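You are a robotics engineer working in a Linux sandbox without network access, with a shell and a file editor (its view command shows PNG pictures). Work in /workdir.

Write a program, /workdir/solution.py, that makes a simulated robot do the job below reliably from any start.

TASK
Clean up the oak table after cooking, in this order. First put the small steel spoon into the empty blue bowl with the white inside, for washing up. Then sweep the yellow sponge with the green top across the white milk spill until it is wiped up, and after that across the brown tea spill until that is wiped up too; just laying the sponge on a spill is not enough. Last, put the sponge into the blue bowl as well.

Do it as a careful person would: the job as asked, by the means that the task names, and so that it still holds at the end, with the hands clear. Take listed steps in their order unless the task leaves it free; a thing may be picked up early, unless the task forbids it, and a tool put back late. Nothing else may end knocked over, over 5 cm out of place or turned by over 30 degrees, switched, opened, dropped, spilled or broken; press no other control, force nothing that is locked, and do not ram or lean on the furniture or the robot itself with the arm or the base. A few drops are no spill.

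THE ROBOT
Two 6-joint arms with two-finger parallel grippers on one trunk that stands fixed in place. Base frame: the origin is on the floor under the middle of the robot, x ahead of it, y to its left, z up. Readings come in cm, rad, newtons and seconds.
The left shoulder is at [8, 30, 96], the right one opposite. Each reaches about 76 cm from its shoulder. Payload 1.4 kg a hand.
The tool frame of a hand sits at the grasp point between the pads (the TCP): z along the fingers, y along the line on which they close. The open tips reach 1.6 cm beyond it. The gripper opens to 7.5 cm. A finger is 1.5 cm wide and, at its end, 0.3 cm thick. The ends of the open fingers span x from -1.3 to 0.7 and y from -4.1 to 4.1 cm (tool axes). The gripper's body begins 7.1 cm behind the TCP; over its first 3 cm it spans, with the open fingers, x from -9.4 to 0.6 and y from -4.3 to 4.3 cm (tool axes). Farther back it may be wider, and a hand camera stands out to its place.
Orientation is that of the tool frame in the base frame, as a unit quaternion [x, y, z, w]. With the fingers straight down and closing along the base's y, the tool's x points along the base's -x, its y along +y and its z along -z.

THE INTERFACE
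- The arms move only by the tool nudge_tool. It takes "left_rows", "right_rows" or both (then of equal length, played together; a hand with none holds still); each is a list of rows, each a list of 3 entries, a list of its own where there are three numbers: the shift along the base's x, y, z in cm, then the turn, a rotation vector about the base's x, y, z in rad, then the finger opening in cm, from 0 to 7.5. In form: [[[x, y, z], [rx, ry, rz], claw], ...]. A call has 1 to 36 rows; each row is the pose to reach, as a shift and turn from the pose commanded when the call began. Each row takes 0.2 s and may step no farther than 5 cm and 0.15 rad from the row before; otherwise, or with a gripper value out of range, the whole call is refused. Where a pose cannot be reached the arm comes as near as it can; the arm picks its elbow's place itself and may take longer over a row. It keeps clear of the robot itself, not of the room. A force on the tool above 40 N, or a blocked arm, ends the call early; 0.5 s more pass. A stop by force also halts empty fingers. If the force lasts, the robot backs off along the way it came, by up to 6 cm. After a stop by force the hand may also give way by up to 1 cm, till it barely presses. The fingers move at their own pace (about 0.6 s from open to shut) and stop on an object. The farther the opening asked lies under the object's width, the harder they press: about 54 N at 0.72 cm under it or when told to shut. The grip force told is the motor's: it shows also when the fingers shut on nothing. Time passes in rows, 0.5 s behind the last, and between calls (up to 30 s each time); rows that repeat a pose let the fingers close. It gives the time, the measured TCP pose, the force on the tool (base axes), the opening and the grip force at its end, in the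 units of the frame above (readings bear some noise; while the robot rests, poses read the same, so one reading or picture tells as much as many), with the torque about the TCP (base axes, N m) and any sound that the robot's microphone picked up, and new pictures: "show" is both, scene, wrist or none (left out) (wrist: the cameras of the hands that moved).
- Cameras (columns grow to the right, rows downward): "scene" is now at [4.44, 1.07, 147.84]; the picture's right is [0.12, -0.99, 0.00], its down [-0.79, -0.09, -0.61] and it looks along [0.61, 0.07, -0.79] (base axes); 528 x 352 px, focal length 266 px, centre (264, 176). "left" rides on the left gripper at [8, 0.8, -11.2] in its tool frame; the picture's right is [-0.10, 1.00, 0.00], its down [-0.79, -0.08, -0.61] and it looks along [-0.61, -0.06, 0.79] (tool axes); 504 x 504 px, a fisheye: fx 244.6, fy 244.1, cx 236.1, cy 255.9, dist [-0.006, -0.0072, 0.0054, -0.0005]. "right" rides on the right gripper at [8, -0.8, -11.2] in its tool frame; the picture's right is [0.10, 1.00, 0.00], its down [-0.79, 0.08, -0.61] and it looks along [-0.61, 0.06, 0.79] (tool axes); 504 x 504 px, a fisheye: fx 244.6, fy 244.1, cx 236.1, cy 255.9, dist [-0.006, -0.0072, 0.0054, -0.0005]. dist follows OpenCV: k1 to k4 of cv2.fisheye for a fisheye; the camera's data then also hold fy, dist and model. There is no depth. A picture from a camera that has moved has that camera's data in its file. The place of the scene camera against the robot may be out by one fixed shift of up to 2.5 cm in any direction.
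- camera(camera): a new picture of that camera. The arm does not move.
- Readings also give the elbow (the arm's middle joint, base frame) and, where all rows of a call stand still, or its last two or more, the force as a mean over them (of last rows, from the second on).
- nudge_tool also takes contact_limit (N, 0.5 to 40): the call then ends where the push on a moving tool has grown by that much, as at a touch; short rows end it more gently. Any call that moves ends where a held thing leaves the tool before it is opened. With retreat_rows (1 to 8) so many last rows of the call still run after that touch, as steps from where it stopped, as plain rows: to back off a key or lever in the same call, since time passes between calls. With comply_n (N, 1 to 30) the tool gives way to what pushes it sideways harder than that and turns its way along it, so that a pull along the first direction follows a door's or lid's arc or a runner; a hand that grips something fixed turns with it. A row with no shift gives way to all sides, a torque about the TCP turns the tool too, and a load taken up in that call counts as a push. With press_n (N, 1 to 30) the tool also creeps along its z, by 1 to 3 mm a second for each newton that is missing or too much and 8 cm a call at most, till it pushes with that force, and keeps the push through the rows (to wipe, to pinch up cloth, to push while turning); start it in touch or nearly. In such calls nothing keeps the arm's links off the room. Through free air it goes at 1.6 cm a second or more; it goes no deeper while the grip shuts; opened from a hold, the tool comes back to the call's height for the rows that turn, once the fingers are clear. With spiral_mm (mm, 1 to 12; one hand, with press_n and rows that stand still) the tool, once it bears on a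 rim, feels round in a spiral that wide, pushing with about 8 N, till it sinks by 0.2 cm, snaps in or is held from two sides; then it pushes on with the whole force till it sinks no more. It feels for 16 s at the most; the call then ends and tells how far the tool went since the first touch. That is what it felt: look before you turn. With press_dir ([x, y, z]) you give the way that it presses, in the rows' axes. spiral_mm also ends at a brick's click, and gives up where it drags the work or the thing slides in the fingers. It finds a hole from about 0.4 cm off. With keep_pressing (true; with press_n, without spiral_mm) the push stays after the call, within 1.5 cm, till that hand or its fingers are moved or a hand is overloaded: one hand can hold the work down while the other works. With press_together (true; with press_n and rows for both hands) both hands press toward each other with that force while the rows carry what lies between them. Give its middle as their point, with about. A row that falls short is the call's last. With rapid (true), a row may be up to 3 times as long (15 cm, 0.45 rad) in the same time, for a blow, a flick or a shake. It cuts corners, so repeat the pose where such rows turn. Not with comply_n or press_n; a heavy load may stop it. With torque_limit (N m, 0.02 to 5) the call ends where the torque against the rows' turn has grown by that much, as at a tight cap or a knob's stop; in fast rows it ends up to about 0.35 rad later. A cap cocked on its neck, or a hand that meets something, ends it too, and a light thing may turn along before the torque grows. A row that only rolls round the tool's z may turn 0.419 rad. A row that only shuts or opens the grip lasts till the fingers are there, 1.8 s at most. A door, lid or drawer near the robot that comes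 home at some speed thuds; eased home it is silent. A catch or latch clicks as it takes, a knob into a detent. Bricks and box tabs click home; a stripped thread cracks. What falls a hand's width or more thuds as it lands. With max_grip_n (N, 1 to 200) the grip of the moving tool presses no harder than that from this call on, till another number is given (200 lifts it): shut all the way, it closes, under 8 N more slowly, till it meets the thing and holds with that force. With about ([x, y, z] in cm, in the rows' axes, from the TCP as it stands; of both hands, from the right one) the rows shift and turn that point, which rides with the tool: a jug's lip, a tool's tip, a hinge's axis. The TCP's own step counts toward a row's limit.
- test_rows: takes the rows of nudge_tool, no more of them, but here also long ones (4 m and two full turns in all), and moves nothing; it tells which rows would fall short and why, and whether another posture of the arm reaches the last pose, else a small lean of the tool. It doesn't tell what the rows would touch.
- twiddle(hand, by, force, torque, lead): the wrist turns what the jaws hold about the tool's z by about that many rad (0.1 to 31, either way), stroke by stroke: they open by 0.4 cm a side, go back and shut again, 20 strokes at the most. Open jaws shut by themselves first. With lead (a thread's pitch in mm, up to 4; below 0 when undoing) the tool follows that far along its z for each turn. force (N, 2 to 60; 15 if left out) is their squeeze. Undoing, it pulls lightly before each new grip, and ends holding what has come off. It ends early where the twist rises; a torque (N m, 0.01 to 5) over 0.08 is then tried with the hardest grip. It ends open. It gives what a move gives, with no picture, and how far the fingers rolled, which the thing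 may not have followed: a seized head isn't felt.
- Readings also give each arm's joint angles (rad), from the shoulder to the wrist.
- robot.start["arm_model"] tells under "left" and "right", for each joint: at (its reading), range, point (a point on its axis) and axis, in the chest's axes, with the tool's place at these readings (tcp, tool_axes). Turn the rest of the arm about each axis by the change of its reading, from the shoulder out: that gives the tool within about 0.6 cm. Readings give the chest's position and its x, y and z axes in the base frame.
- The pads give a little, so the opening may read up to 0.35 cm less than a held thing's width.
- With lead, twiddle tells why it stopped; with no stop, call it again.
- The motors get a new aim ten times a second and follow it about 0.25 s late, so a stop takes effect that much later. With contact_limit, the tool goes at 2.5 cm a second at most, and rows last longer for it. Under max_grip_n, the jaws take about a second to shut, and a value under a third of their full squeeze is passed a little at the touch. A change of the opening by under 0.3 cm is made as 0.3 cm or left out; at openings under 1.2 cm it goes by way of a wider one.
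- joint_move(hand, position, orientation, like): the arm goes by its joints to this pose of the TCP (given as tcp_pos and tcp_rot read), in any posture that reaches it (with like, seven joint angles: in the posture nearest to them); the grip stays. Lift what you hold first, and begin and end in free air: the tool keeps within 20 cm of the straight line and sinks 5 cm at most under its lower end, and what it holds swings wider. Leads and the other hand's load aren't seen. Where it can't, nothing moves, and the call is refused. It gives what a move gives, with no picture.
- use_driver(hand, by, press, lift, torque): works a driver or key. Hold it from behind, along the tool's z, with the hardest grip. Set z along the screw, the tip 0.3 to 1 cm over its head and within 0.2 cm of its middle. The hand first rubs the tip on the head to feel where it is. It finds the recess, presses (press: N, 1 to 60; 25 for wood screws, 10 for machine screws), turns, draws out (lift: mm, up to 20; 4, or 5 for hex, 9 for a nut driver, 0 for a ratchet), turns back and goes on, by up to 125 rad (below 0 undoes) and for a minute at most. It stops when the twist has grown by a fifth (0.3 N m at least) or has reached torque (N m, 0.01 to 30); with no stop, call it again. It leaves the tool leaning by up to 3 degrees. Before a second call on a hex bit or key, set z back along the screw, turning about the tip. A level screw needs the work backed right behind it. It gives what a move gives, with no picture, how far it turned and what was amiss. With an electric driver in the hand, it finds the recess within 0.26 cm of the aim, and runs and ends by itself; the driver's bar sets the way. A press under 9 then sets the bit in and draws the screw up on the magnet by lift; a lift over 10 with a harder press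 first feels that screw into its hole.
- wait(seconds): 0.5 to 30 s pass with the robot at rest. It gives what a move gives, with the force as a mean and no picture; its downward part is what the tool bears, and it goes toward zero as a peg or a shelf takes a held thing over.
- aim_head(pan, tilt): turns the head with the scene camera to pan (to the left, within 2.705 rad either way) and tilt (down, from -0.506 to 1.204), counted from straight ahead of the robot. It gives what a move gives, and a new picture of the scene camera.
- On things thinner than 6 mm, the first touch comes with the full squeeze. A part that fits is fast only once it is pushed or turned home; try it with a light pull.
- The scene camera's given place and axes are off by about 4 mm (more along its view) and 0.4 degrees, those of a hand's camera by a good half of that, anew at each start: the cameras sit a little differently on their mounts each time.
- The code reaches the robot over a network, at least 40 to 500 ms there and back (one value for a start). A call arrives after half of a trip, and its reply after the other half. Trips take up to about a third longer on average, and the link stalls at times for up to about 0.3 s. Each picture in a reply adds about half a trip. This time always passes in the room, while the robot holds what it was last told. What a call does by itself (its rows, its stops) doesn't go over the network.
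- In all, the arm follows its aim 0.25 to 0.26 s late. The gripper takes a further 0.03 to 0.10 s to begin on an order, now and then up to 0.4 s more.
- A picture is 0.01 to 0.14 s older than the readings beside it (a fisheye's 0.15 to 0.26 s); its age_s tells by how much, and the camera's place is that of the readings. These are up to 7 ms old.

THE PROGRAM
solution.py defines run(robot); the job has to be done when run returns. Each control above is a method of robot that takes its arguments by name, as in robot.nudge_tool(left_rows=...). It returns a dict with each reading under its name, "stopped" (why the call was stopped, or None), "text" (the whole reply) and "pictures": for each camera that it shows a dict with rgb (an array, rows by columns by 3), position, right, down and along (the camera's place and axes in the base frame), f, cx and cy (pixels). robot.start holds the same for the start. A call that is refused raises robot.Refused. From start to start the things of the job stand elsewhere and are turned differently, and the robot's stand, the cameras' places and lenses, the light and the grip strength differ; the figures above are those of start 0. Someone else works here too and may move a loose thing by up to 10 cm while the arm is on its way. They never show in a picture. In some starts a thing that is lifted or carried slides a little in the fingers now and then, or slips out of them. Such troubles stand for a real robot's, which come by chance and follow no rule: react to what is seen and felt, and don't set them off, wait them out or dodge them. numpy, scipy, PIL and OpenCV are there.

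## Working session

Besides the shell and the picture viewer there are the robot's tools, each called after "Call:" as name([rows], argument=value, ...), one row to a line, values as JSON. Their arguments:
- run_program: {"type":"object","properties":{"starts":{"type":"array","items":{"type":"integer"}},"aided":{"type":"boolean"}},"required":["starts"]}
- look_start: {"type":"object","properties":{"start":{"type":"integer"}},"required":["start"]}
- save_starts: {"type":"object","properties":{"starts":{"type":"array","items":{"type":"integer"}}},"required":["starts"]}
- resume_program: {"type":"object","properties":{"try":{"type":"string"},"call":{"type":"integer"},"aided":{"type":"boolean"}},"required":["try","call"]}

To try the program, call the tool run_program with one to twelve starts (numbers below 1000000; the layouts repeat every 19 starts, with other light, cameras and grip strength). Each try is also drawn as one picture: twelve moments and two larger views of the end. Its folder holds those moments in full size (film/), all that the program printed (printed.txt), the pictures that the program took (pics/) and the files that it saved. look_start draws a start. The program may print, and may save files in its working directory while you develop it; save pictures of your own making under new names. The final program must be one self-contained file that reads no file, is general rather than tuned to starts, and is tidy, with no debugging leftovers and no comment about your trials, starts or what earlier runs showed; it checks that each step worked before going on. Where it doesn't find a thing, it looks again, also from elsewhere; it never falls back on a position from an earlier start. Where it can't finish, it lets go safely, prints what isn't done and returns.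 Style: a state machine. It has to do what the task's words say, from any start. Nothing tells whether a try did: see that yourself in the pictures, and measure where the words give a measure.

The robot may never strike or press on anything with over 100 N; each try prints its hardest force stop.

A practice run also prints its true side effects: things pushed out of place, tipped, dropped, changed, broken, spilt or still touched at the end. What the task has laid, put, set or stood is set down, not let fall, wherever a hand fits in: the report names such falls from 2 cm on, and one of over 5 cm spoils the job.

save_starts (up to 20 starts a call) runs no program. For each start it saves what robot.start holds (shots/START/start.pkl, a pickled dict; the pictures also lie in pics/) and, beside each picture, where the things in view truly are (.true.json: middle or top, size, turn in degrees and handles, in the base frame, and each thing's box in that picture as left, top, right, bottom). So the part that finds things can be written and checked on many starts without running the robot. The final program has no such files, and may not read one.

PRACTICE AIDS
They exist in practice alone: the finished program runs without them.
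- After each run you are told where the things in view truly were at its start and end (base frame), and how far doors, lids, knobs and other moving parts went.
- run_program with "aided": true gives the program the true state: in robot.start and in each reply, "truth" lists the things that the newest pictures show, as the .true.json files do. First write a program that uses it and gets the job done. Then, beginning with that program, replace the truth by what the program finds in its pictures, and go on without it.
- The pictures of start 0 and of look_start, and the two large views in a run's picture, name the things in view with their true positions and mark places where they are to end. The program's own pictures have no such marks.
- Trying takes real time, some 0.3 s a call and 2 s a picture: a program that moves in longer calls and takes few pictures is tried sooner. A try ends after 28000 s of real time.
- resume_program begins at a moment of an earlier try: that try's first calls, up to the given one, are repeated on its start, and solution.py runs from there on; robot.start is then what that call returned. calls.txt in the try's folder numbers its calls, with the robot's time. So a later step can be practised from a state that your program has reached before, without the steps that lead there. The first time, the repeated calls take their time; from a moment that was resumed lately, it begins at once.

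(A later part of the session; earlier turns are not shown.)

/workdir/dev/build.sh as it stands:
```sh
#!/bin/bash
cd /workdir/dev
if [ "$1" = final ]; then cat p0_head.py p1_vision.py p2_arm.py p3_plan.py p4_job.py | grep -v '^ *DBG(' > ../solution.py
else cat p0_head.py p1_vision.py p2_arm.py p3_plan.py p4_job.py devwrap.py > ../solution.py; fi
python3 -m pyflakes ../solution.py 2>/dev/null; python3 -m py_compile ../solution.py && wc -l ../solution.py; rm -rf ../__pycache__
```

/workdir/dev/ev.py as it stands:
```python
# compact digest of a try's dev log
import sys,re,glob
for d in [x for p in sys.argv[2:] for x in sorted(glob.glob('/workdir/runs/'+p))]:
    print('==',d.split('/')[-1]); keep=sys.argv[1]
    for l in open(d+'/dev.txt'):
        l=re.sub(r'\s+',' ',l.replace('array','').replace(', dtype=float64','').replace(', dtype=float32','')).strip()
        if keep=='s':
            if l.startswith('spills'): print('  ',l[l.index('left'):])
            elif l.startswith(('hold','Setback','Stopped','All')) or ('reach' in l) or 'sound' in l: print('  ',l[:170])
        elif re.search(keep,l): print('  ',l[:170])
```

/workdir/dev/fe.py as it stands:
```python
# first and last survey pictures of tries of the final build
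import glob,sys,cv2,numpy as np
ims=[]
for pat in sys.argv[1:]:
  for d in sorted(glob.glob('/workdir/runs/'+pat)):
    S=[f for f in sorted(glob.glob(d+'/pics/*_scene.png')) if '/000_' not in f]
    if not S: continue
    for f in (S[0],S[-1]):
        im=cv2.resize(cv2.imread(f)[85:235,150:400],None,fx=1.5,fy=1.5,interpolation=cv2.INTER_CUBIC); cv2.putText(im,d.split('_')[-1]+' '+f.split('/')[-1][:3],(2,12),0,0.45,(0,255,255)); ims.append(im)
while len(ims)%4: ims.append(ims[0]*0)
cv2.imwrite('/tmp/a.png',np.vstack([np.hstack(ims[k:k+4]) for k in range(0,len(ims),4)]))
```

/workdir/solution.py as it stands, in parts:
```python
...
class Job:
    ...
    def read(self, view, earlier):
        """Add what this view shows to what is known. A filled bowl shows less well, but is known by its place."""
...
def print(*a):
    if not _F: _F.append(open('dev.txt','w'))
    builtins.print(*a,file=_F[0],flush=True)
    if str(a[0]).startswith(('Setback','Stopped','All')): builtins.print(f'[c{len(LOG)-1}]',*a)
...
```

Call:
run_program(starts=[208,228,207,240,241,242,243,244,245,246,247,248], aided=true)

```text
start 208: the program ran to its end; ended at 273 s after 151 calls; force stops 0; side effects: none; picture: runs/044_start208/film.png
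truly, at the start (base frame, cm): steel spice spoon middle [35.1, 4.2, 85.6], turned 78.0 degrees; cereal bowl middle [46.8, -42.5, 88.4], turned -61.0 degrees; sponge middle [47.6, -5.5, 86.6]; salt cup middle [65.6, 35.2, 86.8], turned -90.0 degrees; red chilli powder cup middle [69.0, 28.3, 86.8], turned -90.0 degrees; round steel masala box middle [71.1, 34.3, 86.7], turned -90.0 degrees; turmeric cup middle [69.8, 41.1, 86.8], turned -90.0 degrees; coriander powder cup middle [75.7, 29.6, 86.8], turned -90.0 degrees; dry mango powder cup middle [75.6, 37.0, 86.8], turned -90.0 degrees; long dried red chilli middle [73.9, -31.5, 85.5], turned -90.0 degrees; wooden tikki presser middle [68.0, -53.5, 90.8], turned -90.0 degrees
truly, at the end (base frame, cm): steel spice spoon middle [49.8, -43.0, 89.6], turned -17.0 degrees; cereal bowl middle [46.8, -42.5, 88.4], turned -61.0 degrees; sponge middle [46.9, -42.5, 90.3]; salt cup middle [65.6, 35.2, 86.8], turned -90.0 degrees; wooden tikki presser middle [68.0, -53.5, 90.8], turned -90.0 degrees
[c151] All is done.

start 228: the program ran to its end; ended at 365 s after 161 calls; force stops 0; side effects: none; picture: runs/044_start228/film.png
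truly, at the start (base frame, cm): steel spice spoon middle [43.5, 3.7, 85.6], turned 16.0 degrees; cereal bowl middle [50.5, -25.2, 88.4], turned -78.0 degrees; sponge middle [48.3, 24.6, 86.6]; salt cup middle [70.6, 45.2, 86.8], turned -90.0 degrees; red chilli powder cup middle [74.0, 38.3, 86.8], turned -90.0 degrees; round steel masala box middle [76.1, 44.3, 86.7], turned -90.0 degrees; turmeric cup middle [74.8, 51.1, 86.8], turned -90.0 degrees; coriander powder cup middle [80.7, 39.6, 86.8], turned -90.0 degrees; dry mango powder cup middle [80.6, 47.0, 86.8], turned -90.0 degrees; wooden tikki presser middle [73.0, -43.5, 90.8], turned -90.0 degrees
truly, at the end (base frame, cm): steel spice spoon middle [53.2, -24.6, 89.6], turned 15.0 degrees; cereal bowl middle [50.5, -25.2, 88.4], turned -78.0 degrees; sponge middle [50.4, -25.2, 90.4]
[c8] Setback: the spoon has moved.
[c161] All is done.

start 207: the program ran to its end; ended at 369 s after 167 calls; force stops 0; side effects: none; picture: runs/044_start207/film.png
truly, at the start (base frame, cm): steel spice spoon middle [62.1, -11.0, 85.6], turned -2.0 degrees; cereal bowl middle [49.2, -25.5, 88.4], turned -9.0 degrees; sponge middle [40.8, 3.7, 86.6]; salt cup middle [70.6, 40.2, 86.8], turned -90.0 degrees; red chilli powder cup middle [74.0, 33.3, 86.8], turned -90.0 degrees; round steel masala box middle [76.1, 39.3, 86.7], turned -90.0 degrees; turmeric cup middle [74.8, 46.1, 86.8], turned -90.0 degrees; coriander powder cup middle [80.7, 34.6, 86.8], turned -90.0 degrees; dry mango powder cup middle [80.6, 42.0, 86.8], turned -90.0 degrees
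truly, at the end (base frame, cm): steel spice spoon middle [52.1, -24.9, 89.6], turned 11.0 degrees; cereal bowl middle [49.2, -25.5, 88.4], turned -8.0 degrees; sponge middle [49.3, -25.5, 90.3]
[c167] All is done.

start 240: the program ran to its end; ended at 323 s after 170 calls; force stops 0; side effects: none; picture: runs/044_start240/film.png
truly, at the start (base frame, cm): steel spice spoon middle [40.0, -13.1, 85.6], turned 153.0 degrees; cereal bowl middle [48.2, -33.6, 88.4], turned -63.0 degrees; sponge middle [39.6, 3.4, 86.6]; salt cup middle [60.6, 35.2, 86.8], turned -90.0 degrees; red chilli powder cup middle [64.0, 28.3, 86.8], turned -90.0 degrees; round steel masala box middle [66.1, 34.3, 86.7], turned -90.0 degrees; turmeric cup middle [64.8, 41.1, 86.8], turned -90.0 degrees; coriander powder cup middle [70.7, 29.6, 86.8], turned -90.0 degrees; dry mango powder cup middle [70.6, 37.0, 86.8], turned -90.0 degrees; long dried red chilli middle [68.9, -31.5, 85.5], turned -90.0 degrees; wooden tikki presser middle [63.0, -53.5, 90.8], turned -90.0 degrees; hob's higher key middle [75.0, 52.5, 90.8], slid to -0.0 (shut 0.0, open 0.2)
truly, at the end (base frame, cm): steel spice spoon middle [48.0, -30.5, 89.6], turned 84.0 degrees; cereal bowl middle [48.2, -33.6, 88.4], turned -63.0 degrees; sponge middle [48.1, -33.5, 90.2]; salt cup middle [60.6, 35.2, 86.8], turned -90.0 degrees; wooden tikki presser middle [63.0, -53.5, 90.8], turned -90.0 degrees; turmeric cup middle [64.8, 41.1, 86.8], turned -90.0 degrees; red chilli powder cup middle [64.0, 28.3, 86.8], turned -90.0 degrees; round steel masala box middle [66.1, 34.3, 86.7], turned -90.0 degrees
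truly, parts that move: hob's higher key slides from 0 (shut) to 2 (open) mm: -0 at the start, -0 to -0 on the way, -0 at the end
[c9] Setback: the spoon has moved.
[c170] All is done.

start 241: the program ran to its end; ended at 291 s after 150 calls; force stops 0; side effects: none; picture: runs/044_start241/film.png
truly, at the start (base frame, cm): steel spice spoon middle [34.5, -15.1, 85.6], turned -100.0 degrees; cereal bowl middle [52.2, -23.3, 88.4], turned 54.0 degrees; sponge middle [41.6, 13.4, 86.6]; salt cup middle [65.6, 45.2, 86.8], turned -90.0 degrees; red chilli powder cup middle [69.0, 38.3, 86.8], turned -90.0 degrees; round steel masala box middle [71.1, 44.3, 86.7], turned -90.0 degrees; turmeric cup middle [69.8, 51.1, 86.8], turned -90.0 degrees; coriander powder cup middle [75.7, 39.6, 86.8], turned -90.0 degrees; dry mango powder cup middle [75.6, 47.0, 86.8], turned -90.0 degrees; wooden tikki presser middle [68.0, -43.5, 90.8], turned -90.0 degrees; long dried red chilli middle [73.9, -21.5, 85.5], turned -90.0 degrees
truly, at the end (base frame, cm): steel spice spoon middle [49.2, -24.0, 89.6], turned -166.0 degrees; cereal bowl middle [52.2, -23.3, 88.4], turned 53.0 degrees; sponge middle [52.8, -23.3, 90.4]; salt cup middle [65.6, 45.2, 86.8], turned -90.0 degrees; wooden tikki presser middle [68.0, -43.5, 90.8], turned -90.0 degrees; red chilli powder cup middle [69.0, 38.3, 86.8], turned -90.0 degrees
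[c150] All is done.

start 242: the program ran to its end; ended at 271 s after 143 calls; force stops 0; side effects: none; picture: runs/044_start242/film.png
truly, at the start (base frame, cm): steel spice spoon middle [38.2, -5.5, 85.6], turned -146.0 degrees; cereal bowl middle [51.7, -32.5, 88.4], turned 101.0 degrees; sponge middle [39.6, 17.0, 86.6]; salt cup middle [60.6, 40.2, 86.8], turned -90.0 degrees; red chilli powder cup middle [64.0, 33.3, 86.8], turned -90.0 degrees; round steel masala box middle [66.1, 39.3, 86.7], turned -90.0 degrees; turmeric cup middle [64.8, 46.1, 86.8], turned -90.0 degrees; coriander powder cup middle [70.7, 34.6, 86.8], turned -90.0 degrees; dry mango powder cup middle [70.6, 42.0, 86.8], turned -90.0 degrees; wooden tikki presser middle [63.0, -48.5, 90.8], turned -90.0 degrees; long dried red chilli middle [68.9, -26.5, 85.5], turned -90.0 degrees; hob's higher key middle [75.0, 57.5, 90.8], slid to -0.0 (shut 0.0, open 0.2)
truly, at the end (base frame, cm): steel spice spoon middle [48.4, -32.3, 89.7], turned 179.0 degrees; cereal bowl middle [51.7, -32.5, 88.4], turned 101.0 degrees; sponge middle [52.1, -32.6, 90.4]; salt cup middle [60.6, 40.2, 86.8], turned -90.0 degrees; wooden tikki presser middle [63.0, -48.5, 90.8], turned -90.0 degrees; turmeric cup middle [64.8, 46.1, 86.8], turned -90.0 degrees; red chilli powder cup middle [64.0, 33.3, 86.8], turned -90.0 degrees; round steel masala box middle [66.1, 39.3, 86.7], turned -90.0 degrees
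truly, parts that move: hob's higher key slides from 0 (shut) to 2 (open) mm: -0 at the start, -0 to -0 on the way, -0 at the end
[c143] All is done.

start 243: the program ran to its end; ended at 309 s after 155 calls; force stops 0; side effects: none; picture: runs/044_start243/film.png
truly, at the start (base frame, cm): steel spice spoon middle [34.2, -5.9, 85.6], turned -81.0 degrees; cereal bowl middle [59.9, -25.7, 88.4], turned 93.0 degrees; sponge middle [45.7, 21.2, 86.6]; salt cup middle [65.6, 40.2, 86.8], turned -90.0 degrees; red chilli powder cup middle [69.0, 33.3, 86.8], turned -90.0 degrees; round steel masala box middle [71.1, 39.3, 86.7], turned -90.0 degrees; wooden tikki presser middle [68.0, -48.5, 90.8], turned -90.0 degrees; long dried red chilli middle [73.9, -26.5, 85.5], turned -90.0 degrees; turmeric cup middle [69.8, 46.1, 86.8], turned -90.0 degrees; coriander powder cup middle [75.7, 34.6, 86.8], turned -90.0 degrees; dry mango powder cup middle [75.6, 42.0, 86.8], turned -90.0 degrees
truly, at the end (base frame, cm): steel spice spoon middle [57.2, -25.5, 89.5], turned -179.0 degrees; cereal bowl middle [59.9, -25.7, 88.4], turned 93.0 degrees; sponge middle [60.7, -25.5, 90.6]; salt cup middle [65.6, 40.2, 86.8], turned -90.0 degrees; wooden tikki presser middle [68.0, -48.5, 90.8], turned -90.0 degrees; turmeric cup middle [69.8, 46.1, 86.8], turned -90.0 degrees
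truly, parts that move: hob's higher key slides from 0 (shut) to 2 (open) mm: -0 at the start, -0 to -0 on the way, -0 at the end
[c155] All is done.

start 244: the program ran to its end; ended at 320 s after 162 calls; force stops 0; side effects: none; picture: runs/044_start244/film.png
truly, at the start (base frame, cm): steel spice spoon middle [41.9, -7.7, 85.6], turned 108.0 degrees; cereal bowl middle [49.6, -30.2, 88.4], turned 36.0 degrees; sponge middle [47.7, 24.0, 86.6]; salt cup middle [70.6, 45.2, 86.8], turned -90.0 degrees; red chilli powder cup middle [74.0, 38.3, 86.8], turned -90.0 degrees; round steel masala box middle [76.1, 44.3, 86.7], turned -90.0 degrees; turmeric cup middle [74.8, 51.1, 86.8], turned -90.0 degrees; coriander powder cup middle [80.7, 39.6, 86.8], turned -90.0 degrees; dry mango powder cup middle [80.6, 47.0, 86.8], turned -90.0 degrees; wooden tikki presser middle [73.0, -43.5, 90.8], turned -90.0 degrees
truly, at the end (base frame, cm): steel spice spoon middle [52.4, -30.2, 89.5], turned 2.0 degrees; cereal bowl middle [49.6, -30.2, 88.4], turned 36.0 degrees; sponge middle [49.5, -30.1, 90.3]
[c9] Setback: the spoon has moved.
[c162] All is done.

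start 245: the program ran to its end; ended at 469 s after 197 calls; force stops 0; side effects: none; picture: runs/044_start245/film.png
truly, at the start (base frame, cm): steel spice spoon middle [62.1, -11.0, 85.6], turned -2.0 degrees; cereal bowl middle [49.2, -25.5, 88.4], turned -9.0 degrees; sponge middle [40.8, 3.7, 86.6]; salt cup middle [70.6, 40.2, 86.8], turned -90.0 degrees; red chilli powder cup middle [74.0, 33.3, 86.8], turned -90.0 degrees; round steel masala box middle [76.1, 39.3, 86.7], turned -90.0 degrees; turmeric cup middle [74.8, 46.1, 86.8], turned -90.0 degrees; coriander powder cup middle [80.7, 34.6, 86.8], turned -90.0 degrees; dry mango powder cup middle [80.6, 42.0, 86.8], turned -90.0 degrees
truly, at the end (base frame, cm): steel spice spoon middle [52.2, -24.9, 89.6], turned 10.0 degrees; cereal bowl middle [49.2, -25.5, 88.4], turned -8.0 degrees; sponge middle [49.3, -25.5, 90.3]
[c8] Setback: the spoon has moved.
[c15] Setback: the spoon no longer lies well for this hold.
[c33] Setback: the spoon slipped out of the right hand.
[c197] All is done.

start 246: the program ran to its end; ended at 312 s after 152 calls; force stops 0; side effects: none; picture: runs/044_start246/film.png
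truly, at the start (base frame, cm): steel spice spoon middle [35.1, 4.2, 85.6], turned 78.0 degrees; cereal bowl middle [46.8, -42.5, 88.4], turned -61.0 degrees; sponge middle [47.6, -5.5, 86.6]; salt cup middle [65.6, 35.2, 86.8], turned -90.0 degrees; red chilli powder cup middle [69.0, 28.3, 86.8], turned -90.0 degrees; round steel masala box middle [71.1, 34.3, 86.7], turned -90.0 degrees; turmeric cup middle [69.8, 41.1, 86.8], turned -90.0 degrees; coriander powder cup middle [75.7, 29.6, 86.8], turned -90.0 degrees; dry mango powder cup middle [75.6, 37.0, 86.8], turned -90.0 degrees; long dried red chilli middle [73.9, -31.5, 85.5], turned -90.0 degrees; wooden tikki presser middle [68.0, -53.5, 90.8], turned -90.0 degrees
truly, at the end (base frame, cm): steel spice spoon middle [49.9, -43.5, 89.7], turned -20.0 degrees; cereal bowl middle [46.8, -42.5, 88.4], turned -61.0 degrees; sponge middle [47.0, -42.6, 90.2]; salt cup middle [65.6, 35.2, 86.8], turned -90.0 degrees; wooden tikki presser middle [68.0, -53.5, 90.8], turned -90.0 degrees
[c152] All is done.

start 247: the program ran to its end; ended at 280 s after 151 calls; force stops 0; side effects: none; picture: runs/044_start247/film.png
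truly, at the start (base frame, cm): steel spice spoon middle [43.5, 3.7, 85.6], turned 16.0 degrees; cereal bowl middle [50.5, -25.2, 88.4], turned -78.0 degrees; sponge middle [48.3, 24.6, 86.6]; salt cup middle [70.6, 45.2, 86.8], turned -90.0 degrees; red chilli powder cup middle [74.0, 38.3, 86.8], turned -90.0 degrees; round steel masala box middle [76.1, 44.3, 86.7], turned -90.0 degrees; turmeric cup middle [74.8, 51.1, 86.8], turned -90.0 degrees; coriander powder cup middle [80.7, 39.6, 86.8], turned -90.0 degrees; dry mango powder cup middle [80.6, 47.0, 86.8], turned -90.0 degrees; wooden tikki presser middle [73.0, -43.5, 90.8], turned -90.0 degrees
truly, at the end (base frame, cm): steel spice spoon middle [53.6, -24.9, 89.7], turned 3.0 degrees; cereal bowl middle [50.5, -25.2, 88.4], turned -78.0 degrees; sponge middle [50.5, -25.4, 90.3]
[c151] All is done.

start 248: the program ran to its end; ended at 280 s after 145 calls; force stops 0; side effects: none; picture: runs/044_start248/film.png
truly, at the start (base frame, cm): steel spice spoon middle [42.8, -6.2, 85.6], turned -39.0 degrees; cereal bowl middle [51.2, -28.6, 88.4], turned -109.0 degrees; sponge middle [33.8, 10.6, 86.6]; salt cup middle [60.6, 40.2, 86.8], turned -90.0 degrees; red chilli powder cup middle [64.0, 33.3, 86.8], turned -90.0 degrees; round steel masala box middle [66.1, 39.3, 86.7], turned -90.0 degrees; turmeric cup middle [64.8, 46.1, 86.8], turned -90.0 degrees; coriander powder cup middle [70.7, 34.6, 86.8], turned -90.0 degrees; dry mango powder cup middle [70.6, 42.0, 86.8], turned -90.0 degrees; wooden tikki presser middle [63.0, -48.5, 90.8], turned -90.0 degrees; long dried red chilli middle [68.9, -26.5, 85.5], turned -90.0 degrees; boiled plump grey arbi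 middle [74.7, 3.4, 86.7]; hob's higher key middle [75.0, 57.5, 90.8], slid to -0.0 (shut 0.0, open 0.2)
truly, at the end (base frame, cm): steel spice spoon middle [54.1, -28.5, 89.6], turned 4.0 degrees; cereal bowl middle [51.2, -28.6, 88.4], turned -109.0 degrees; sponge middle [51.2, -28.6, 90.3]; salt cup middle [60.6, 40.2, 86.8], turned -90.0 degrees; wooden tikki presser middle [63.0, -48.5, 90.8], turned -90.0 degrees; turmeric cup middle [64.8, 46.1, 86.8], turned -90.0 degrees; red chilli powder cup middle [64.0, 33.3, 86.8], turned -90.0 degrees; round steel masala box middle [66.1, 39.3, 86.7], turned -90.0 degrees
truly, parts that move: hob's higher key slides from 0 (shut) to 2 (open) mm: -0 at the start, -0 to -0 on the way, -0 at the end
[c145] All is done.
```

```bash
cd /workdir/dev; python3 fe.py '044_*'; python3 ev.py s '044_*' | grep -v "^   left\|hold sponge" | cut -c1-110; for d in ../runs/044_*; do grep spills $d/dev.txt | tail -1 | sed 's/.*left//' | cut -c1-80; done; cat t51.py | head -20
```

```text
== 044_start207
   hold spoon right turn 0.0 lean 45 along 2.3 skew 0.0 Hold False
   hold spoon right turn 0.0 lean 20 along 2.3 skew 0.0 Hold True
   All is done.
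== 044_start208
   hold spoon right turn 0.0 lean 15 along 2.3 skew 0.0 Hold True
   All is done.
== 044_start228
   hold spoon left turn 0.0 lean 25 along 2.3 skew 0.0 Hold False
   Setback: the spoon has moved.
   hold spoon right turn 0.0 lean 20 along 2.3 skew 0.0 Hold True
   All is done.
== 044_start240
   hold spoon right turn 3.1 lean 25 along 2.3 skew 0.0 Hold True
   Setback: the spoon has moved.
   hold spoon right turn 3.1 lean 10 along 2.3 skew 0.0 Hold True
   All is done.
== 044_start241
   hold spoon right turn 3.1 lean 25 along 2.3 skew 0.0 Hold True
   All is done.
== 044_start242
   hold spoon right turn 3.1 lean 25 along 2.3 skew 0.0 Hold True
   All is done.
== 044_start243
   hold spoon right turn 3.1 lean 35 along 2.3 skew 0.0 Hold True
   All is done.
== 044_start244
   hold spoon right turn 0.0 lean 15 along 2.3 skew 0.0 Hold True
   Setback: the spoon has moved.
   hold spoon right turn 0.0 lean 5 along 2.3 skew 0.0 Hold True
   All is done.
== 044_start245
   hold spoon right turn 0.0 lean 45 along -4.6 skew 0.0 Hold False
   Setback: the spoon has moved.
   hold spoon right turn 0.0 lean 40 along 2.3 skew -0.3 Hold False
   Setback: the spoon no longer lies well for this hold.
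   hold spoon right turn 0.0 lean 35 along 2.3 skew 0.0 Hold False
   Setback: the spoon slipped out of the right hand.
   hold spoon right turn 0.0 lean 35 along 2.3 skew 0.0 Hold False
   hold spoon right turn 0.0 lean 20 along 2.3 skew 0.0 Hold True
   All is done.
== 044_start246
   hold spoon right turn 0.0 lean 20 along 2.3 skew 0.0 Hold True
   All is done.
== 044_start247
   hold spoon right turn 0.0 lean 20 along 2.3 skew 0.0 Hold True
   All is done.
== 044_start248
   hold spoon right turn 0.0 lean 15 along 2.3 skew 0.0 Hold True
   All is done.
 {'milk': [0.15000000596046448], 'tea': [0.14000000059604645]} drift [ 0.96 -1.2
 {'milk': [0.12999999523162842], 'tea': [0.10999999940395355]} drift [-2.15  1.5
 {'milk': [0.10000000149011612], 'tea': [0.1599999964237213]} drift [-1.25 -1.91
 {'milk': [0.1599999964237213], 'tea': [0.1899999976158142]} drift [-1.42  0.94]
 {'milk': [0.10999999940395355], 'tea': [0.18000000715255737]} drift [-0.02  0.8
 {'milk': [0.12999999523162842], 'tea': [0.14000000059604645]} drift [ 1.68 -0.4
 {'milk': [0.15000000596046448], 'tea': [0.17000000178813934]} drift [ 1.55 -0.3
 {'milk': [0.07000000029802322], 'tea': [0.09000000357627869]} drift [-1.07 -1.7
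 {'milk': [0.09000000357627869], 'tea': [0.17000000178813934]} drift [-2.2  -0.0
 {'milk': [0.1599999964237213], 'tea': [0.12999999523162842]} drift [-2.72  0.66
 {'milk': [0.14000000059604645], 'tea': [0.07000000029802322]} drift [ 1.84 -1.7
 {'milk': [0.12999999523162842], 'tea': [0.20999999344348907]} drift [0.82 0.9 ]
import glob,re,numpy as np
np.set_printoptions(precision=2,suppress=True,linewidth=200)
rows=[]
def P(l):
    m=re.search(r'-> \[(.*?)\] h(\S+) l(\S+) .* j(\S+) op(\S+)',l); return np.array(m[1].split(),float),np.radians(float(m[2])),float(m[3]),float(m[4]),float(m[5])
for f in sorted(glob.glob('/workdir/runs/0[123]*/dev.txt')):
    if int(f.split('/')[-2][:3])<16: continue
    T=open(f).read().split('STATE ')
    for k,b in enumerate(T):
        if not b.startswith('grip') or 'look sponge' not in T[k-1]: continue
        L=[l for l in b.split('\n') if l.startswith('    c')]
        i=[n for n,l in enumerate(L) if ' P ' in l]; g=[n for n,l in enumerate(L) if ' n12 ' in l]
        if not i or not g: continue
        t=P(L[i[-1]]); c=P(L[g[0]]); tilt=float((['0']+re.findall(r'tilt ([0-9.]+)',T[k-1]))[-1])
        rows.append((f.split('/')[-2],t[0][2],c[0][2]-t[0][2],c[2],c[3],c[4],tilt,g[0]-i[-1]-1))
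R=np.array([r[1:] for r in rows]); print(len(R)); print('touch z, rise, lean, elbow, opening, tilt, lifts'); print(np.percentile(R,[0,5,25,50,75,95,100],axis=0))
for r in sorted(rows,key=lambda r:r[5])[:12]: print(r[0],np.array(r[1:]))
print(); 
for r in sorted(rows,key=lambda r:-r[2])[:12]: print(r[0],np.array(r[1:]))
```

View /tmp/a.png

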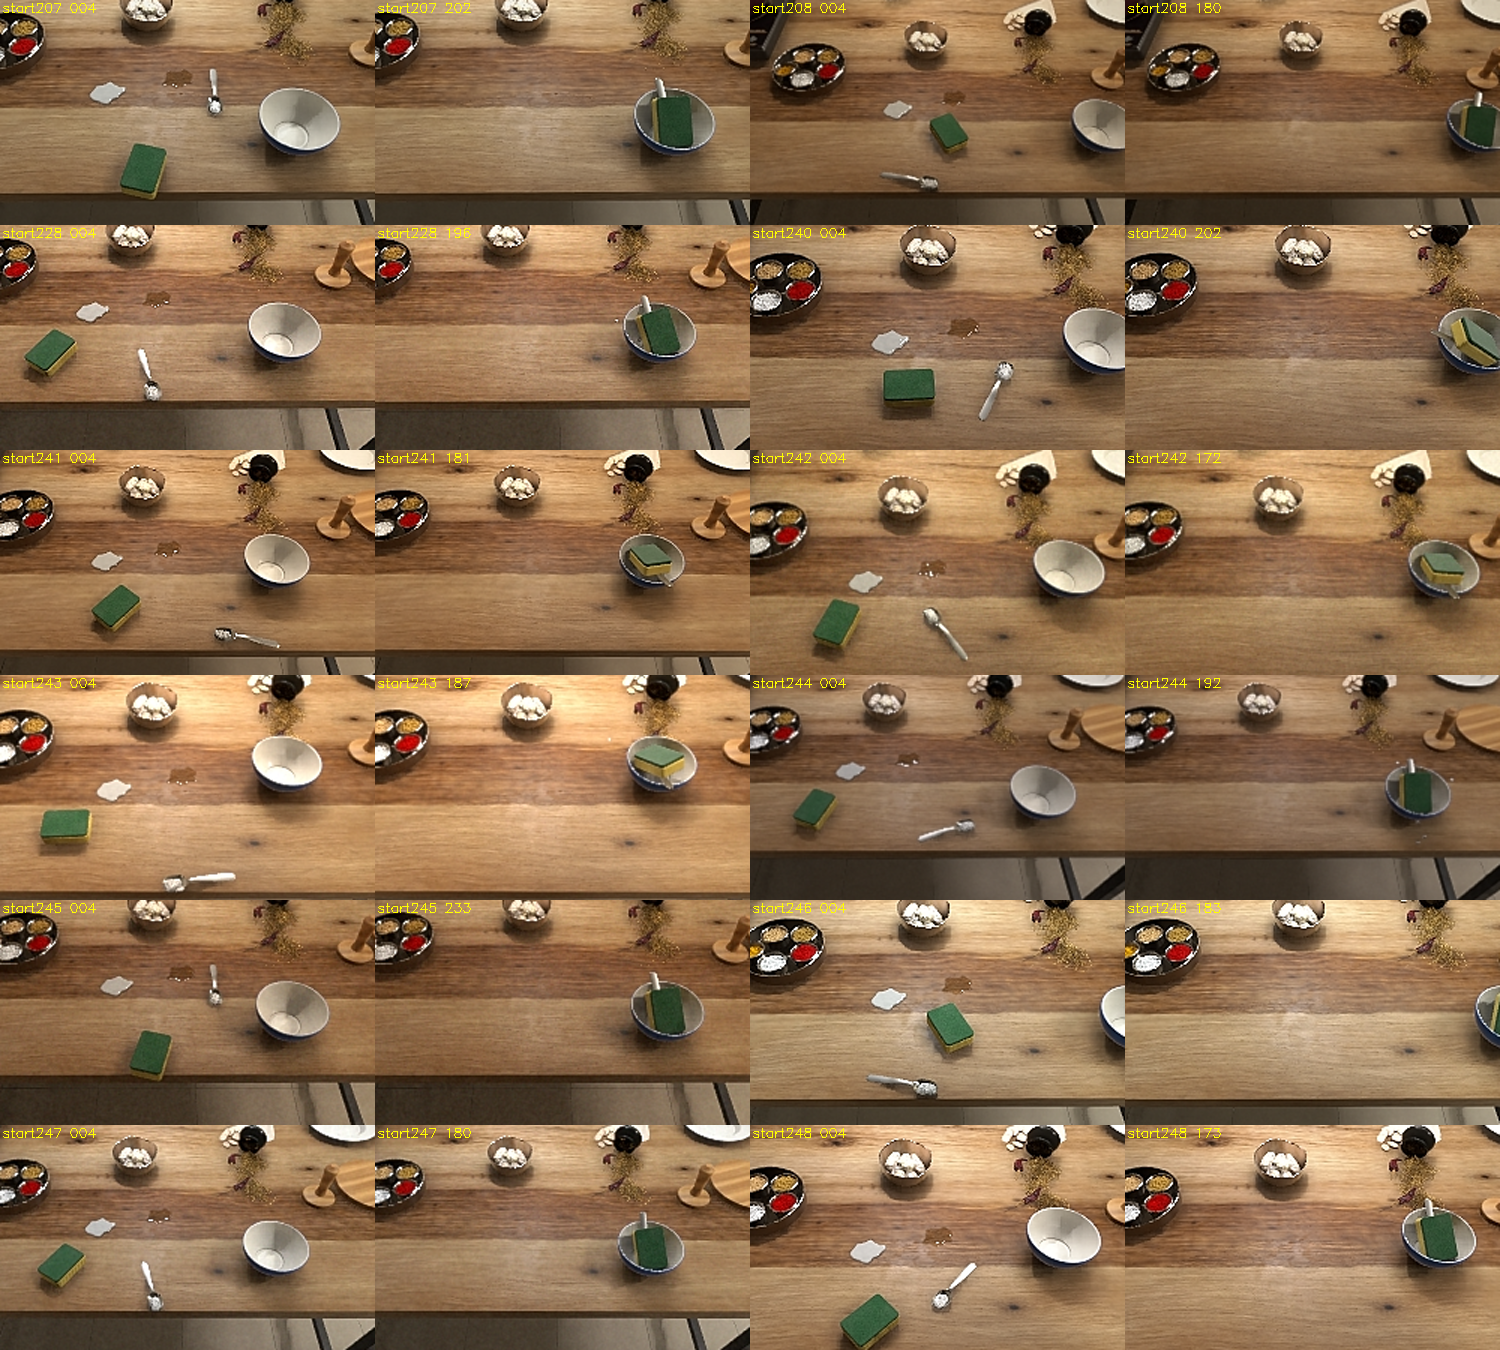

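```bash
cd /workdir/dev; sed -i "s#0\[123\]\*/dev#044*/dev#" t51.py; python3 t51.py | head -15; ./build.sh final; awk 'length>120' ../solution.py; grep -n "DBG\|truth\|open(\|start[0-9]" ../solution.py; python3 - <<'EOF'
import re,ast
s=open('/workdir/solution.py').read(); t=ast.parse(s)
names=set()
for n in ast.walk(t):
    if isinstance(n,(ast.FunctionDef,ast.ClassDef)): names.add(n.name)
    elif isinstance(n,ast.Name) and isinstance(n.ctx,ast.Store): names.add(n.id)
    elif isinstance(n,ast.Attribute) and isinstance(n.ctx,ast.Store): names.add(n.attr)
    elif isinstance(n,ast.alias): names.add(n.asname or n.name)
print([n for n in names if len(re.findall(r'\b'+n+r'\b',s))<2])
for f in ast.walk(t):
    if isinstance(f,ast.FunctionDef):
        st={n.id for n in ast.walk(f) if isinstance(n,ast.Name) and isinstance(n.ctx,ast.Store)}|{a.arg for a in f.args.args}; ld={n.id for n in ast.walk(f) if isinstance(n,ast.Name) and isinstance(n.ctx,ast.Load)}
        if st-ld-{'_','self'}: print(f.name,st-ld)
EOF
sed -n '/^class Job/,/# OVER_BOWL/p' ../solution.py | sed -n '12,20p;75,215p'
```

```text
36
touch z, rise, lean, elbow, opening, tilt, lifts
[[85.21  0.19 15.    0.93  4.33  0.28  2.  ]
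 [86.11  0.21 21.75  1.04  4.78  0.59  2.  ]
 [86.66  0.28 29.75  1.27  4.88  1.45  3.  ]
 [87.19  0.41 39.    1.67  5.05  2.47  3.  ]
 [87.36  0.52 44.    2.03  5.16  4.51  4.  ]
 [88.15  0.75 45.25  2.21  5.34  5.34  4.  ]
 [89.38  1.12 47.    2.42  5.39  6.29  4.  ]]
044_start243 [89.38  1.12 47.    0.93  4.33  6.29  2.  ]
044_start208 [87.2   0.68 25.    1.21  4.75  4.51  3.  ]
044_start247 [87.42  0.76 44.    2.23  4.79  1.44  4.  ]
044_start248 [87.42  0.52 45.    1.2   4.81  3.35  4.  ]
044_start241 [86.22  0.67 44.    2.42  4.82  2.6   3.  ]
044_start245 [88.14  0.45 39.    2.03  4.84  3.58  4.  ]
1442 ../solution.py
[]
        self.doubted = False                            # whether the bowl's place was doubted and then confirmed

    def run(self):
        handlers = {State.SURVEY: self.survey, State.PICK: self.pick, State.GRIP: self.grip, State.RAKE: self.rake,
                    State.OVER_BOWL: self.over_bowl, State.STOW: self.stow, State.WIPE: self.wipe,
                    State.SET_DOWN: self.set_down, State.RECOVER: self.recover}
        state = State.SURVEY
        try:
            while state is not State.DONE:
                arm.travel(hand_poses(at, azimuth(at - arm.base), 0.35))
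                view = arm.look()
                view.position, view.tcp = view.position - self.table.drift, view.tcp - self.table.drift
                yield view
            self.park()

    def read(self, view, earlier):
        """Add what this view shows to what is known. A filled bowl shows less well, but is known by its place."""
        table, sighted = self.table, self.table.sighted
        top = TopView(view, TABLE)
        if table.top is None:
            table.top, table.edge = top, find_front_edge(top)
            if self.wiped is not None:
                self.wiped.check(top)
                self.wiped = None
        if "bowl" not in sighted:
            fit = find_bowl(view, ZONE, 0.65) or "bowl" in earlier and find_bowl(view, around(earlier["bowl"].at, 11))
            if not fit:
                return
            sighted["bowl"] = fit.thing
        bowl = sighted["bowl"]
        if "sponge" not in sighted and (fit := find_sponge(view, bowl if "sponge" in self.lifted else None)):
            sighted["sponge"] = fit.thing
        if "spoon" not in sighted:
            shades = bowl_shades(view, bowl)
            if not self.lifted:
                table.empty_bowl = shades
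            inside = view.tcp is None and np.mean(np.abs(shades - table.empty_bowl) > 0.12) > 0.05
            fit = find_spoon(view, ZONE, bowl, 0.68 if inside else 0.63)
            if not inside and (fit is None or apart(fit.thing.at, bowl.at) < BOWL_RADIUS + 6):
                fit = find_spoon(view, around(bowl.at, 22), bowl, 0.6, in_shade=True) or fit
            if fit:
                sighted["spoon"] = fit.thing
            elif inside:
                sighted["spoon"] = Thing(bowl.at, earlier.get("spoon", bowl).yaw, in_bowl=True)
        if "spoon" in sighted and "sponge" in sighted:
            taken = [(thing.at, 10 if name == "bowl" else 6) for name, thing in sighted.items()]
            for name in self.missing():
                if spill := find_spill(table.top, name, taken) or find_spill(top, name, taken):
                    table.spills[name] = spill
        self.open_steps = [step for step in STEPS if not self.is_done(step)]

    def is_done(self, step):
        if step in SPILLS:
            return step in self.table.spills and self.table.spills[step].gone
        return step in self.table.sighted and self.table.sighted[step].in_bowl

    def missing(self):
        known = {*self.table.sighted, *self.table.spills}
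        return [name for name in ("bowl", *STEPS) if name not in known]

    # PICK

    def pick(self):
        """Centre the hand just above the thing, by its own camera."""
        hold, arm = self.hold, self.hold.arm
        arm.opening = OPEN
        arm.travel(self.viewpoint(4), self.table.obstacles())
        for _ in range(3):
            if self.look_at(arm, hold.name) < 3.5:
                break
            arm.travel(self.viewpoint(4), self.table.obstacles(), arm.pose[2])
        arm.descend(self.viewpoint(), 0.8)
        if self.look_at(arm, hold.name) > 2.5:
            raise Setback(f"the {hold.name} has moved")
        self.table.calibrate(hold.name)
        if hold.spread < OPEN:
            arm.set_fingers(hold.spread)
        arm.settle(self.viewpoint(), 0.3, (0.3, 1, 0.2), tries=4)
        return State.RAKE if isinstance(hold, Rake) else State.GRIP

    def viewpoint(self, back=0.0):
        """The lowest pose over the thing where the fingers and the camera clear it and all that stands near."""
        hold = self.hold
        tall = 1.5 if hold.name == "spoon" else SPONGE_WIDTH if hold.on_side else SPONGE_HEIGHT
        poses = self.grasp_pose(TIPS + 1.2 + tall + np.arange(0, 10, 0.25))
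        free = room(poses, self.table.obstacles(hold.name), hand_balls(hold.arm.opening)) > 2
        free &= poses[:, 2] + tool_axes(poses)[:, 2] @ CAMERA_BALLS[1, :3] > TABLE + 8.5
        pose = poses[free.argmax()]
        return pose + hand_poses(back * (UP - np.sin(pose[4]) * bearing(pose[3])), 0.0, 0.0)

    def grasp_pose(self, height):
        """The pose to take hold at, with the TCP this high over the table."""
        hold, thing = self.hold, self.table.place(self.hold.name)
        if self.planner.approach_ease(hold) < HOPELESS - 0.1:
            raise Setback(f"the {hold.name} no longer lies well for this hold")
        return raised(hold.grasp(thing.at, thing.yaw), height - hold.height)

    def look_at(self, arm, name):
        """Find a thing with the hand's camera; gives how far it is from where it was taken to be."""
        view, before = arm.look(), self.table.place(name)
        if name == "spoon":
            fit = find_spoon(view, around(before.at, 20)) or self.spoon_by_bowl(view)
        else:
            fit = find_sponge(view) if name == "sponge" else find_bowl(view, around(before.at, 20))
        if fit is None or fit.tilt > 0.2:
            raise Setback(f"the {arm.side} hand does not see the {name}")
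        if name == "sponge":
            self.hold.on_side = fit.thing.on_side
            fit.thing.yaw = before.yaw + wrap(2 * (fit.thing.yaw - before.yaw)) / 2
        self.table.close[name] = fit.thing
        if name == "bowl" or abs(fit.rise) > 1:
            arm.learn_sag(-fit.rise)
        return apart(fit.thing.at, before.at)

    def spoon_by_bowl(self, view):
        """The spoon in the bowl's shade or, where the bowl hides it, as the survey saw it beside the bowl."""
        sighted, close = self.table.sighted, self.table.close
        if "bowl" not in close:
            fit = find_bowl(view, around(self.table.place("bowl").at, 10), 0.55)
            if fit is None:
                return None
            close["bowl"] = fit.thing
        spoon = replace(sighted["spoon"], at=close["bowl"].at + sighted["spoon"].at - sighted["bowl"].at)
        if off_bowl(view.position, spoon.at - view.position, close["bowl"]) < 0.5:
            return Fit(spoon)
        return find_spoon(view, around(spoon.at, 20), close["bowl"], in_shade=True)

    # GRIP

    def grip(self):
        """Feel for the table, close the fingers and lift. They close gently on the spoon, which holds salt."""
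        hold, arm, table = self.hold, self.hold.arm, self.table
        as_sighted = self.go_down()[:3] + table.sighted[hold.name].at - table.place(hold.name).at
        if hold.name == "spoon" and table.inside_edge(as_sighted) < 5:
            arm.keep_off_brink(np.array([-1, table.edge[1], 0]))
            arm.touch_down(3)
            arm.set_fingers(hold.width + 1.1, GENTLE_GRIP)
        arm.touch_down(3)
        arm.learn_sag(arm.pose[2] - TABLE - TIPS)
        if hold.name == "spoon":
            arm.set_fingers(0.0, GENTLE_GRIP)
        else:
            arm.lift(0.25)
            arm.set_fingers(0.0, SPONGE_GRIP)
        if not hold.is_firm():
            arm.lift(1.5)
            raise Setback(f"the {arm.side} hand missed the {hold.name}")
        arm.hold = hold
        self.lifted.add(hold.name)
        arm.step_aside(table.obstacles(hold.name))
```

```bash
cd /workdir/dev; grep -h "# changed" ../runs/0[34]*/dev.txt | awk '{print $3}' | sort -n | uniq -c | head -14 | tr '\n' ';'; cp ../solution.py /workdir/dev/final_v2.txt; md5sum ../solution.py
```

```text
    125 0.0;      2 0.01;      1 0.11;      5 0.14;      4 0.15;      5 0.16;      3 0.17;      7 0.18;      9 0.19;     11 0.2;      7 0.21;      3 0.22;      3 0.23;     17 0.24;f4a190a83d88cdb92c4a9c7992699100  ../solution.py
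```

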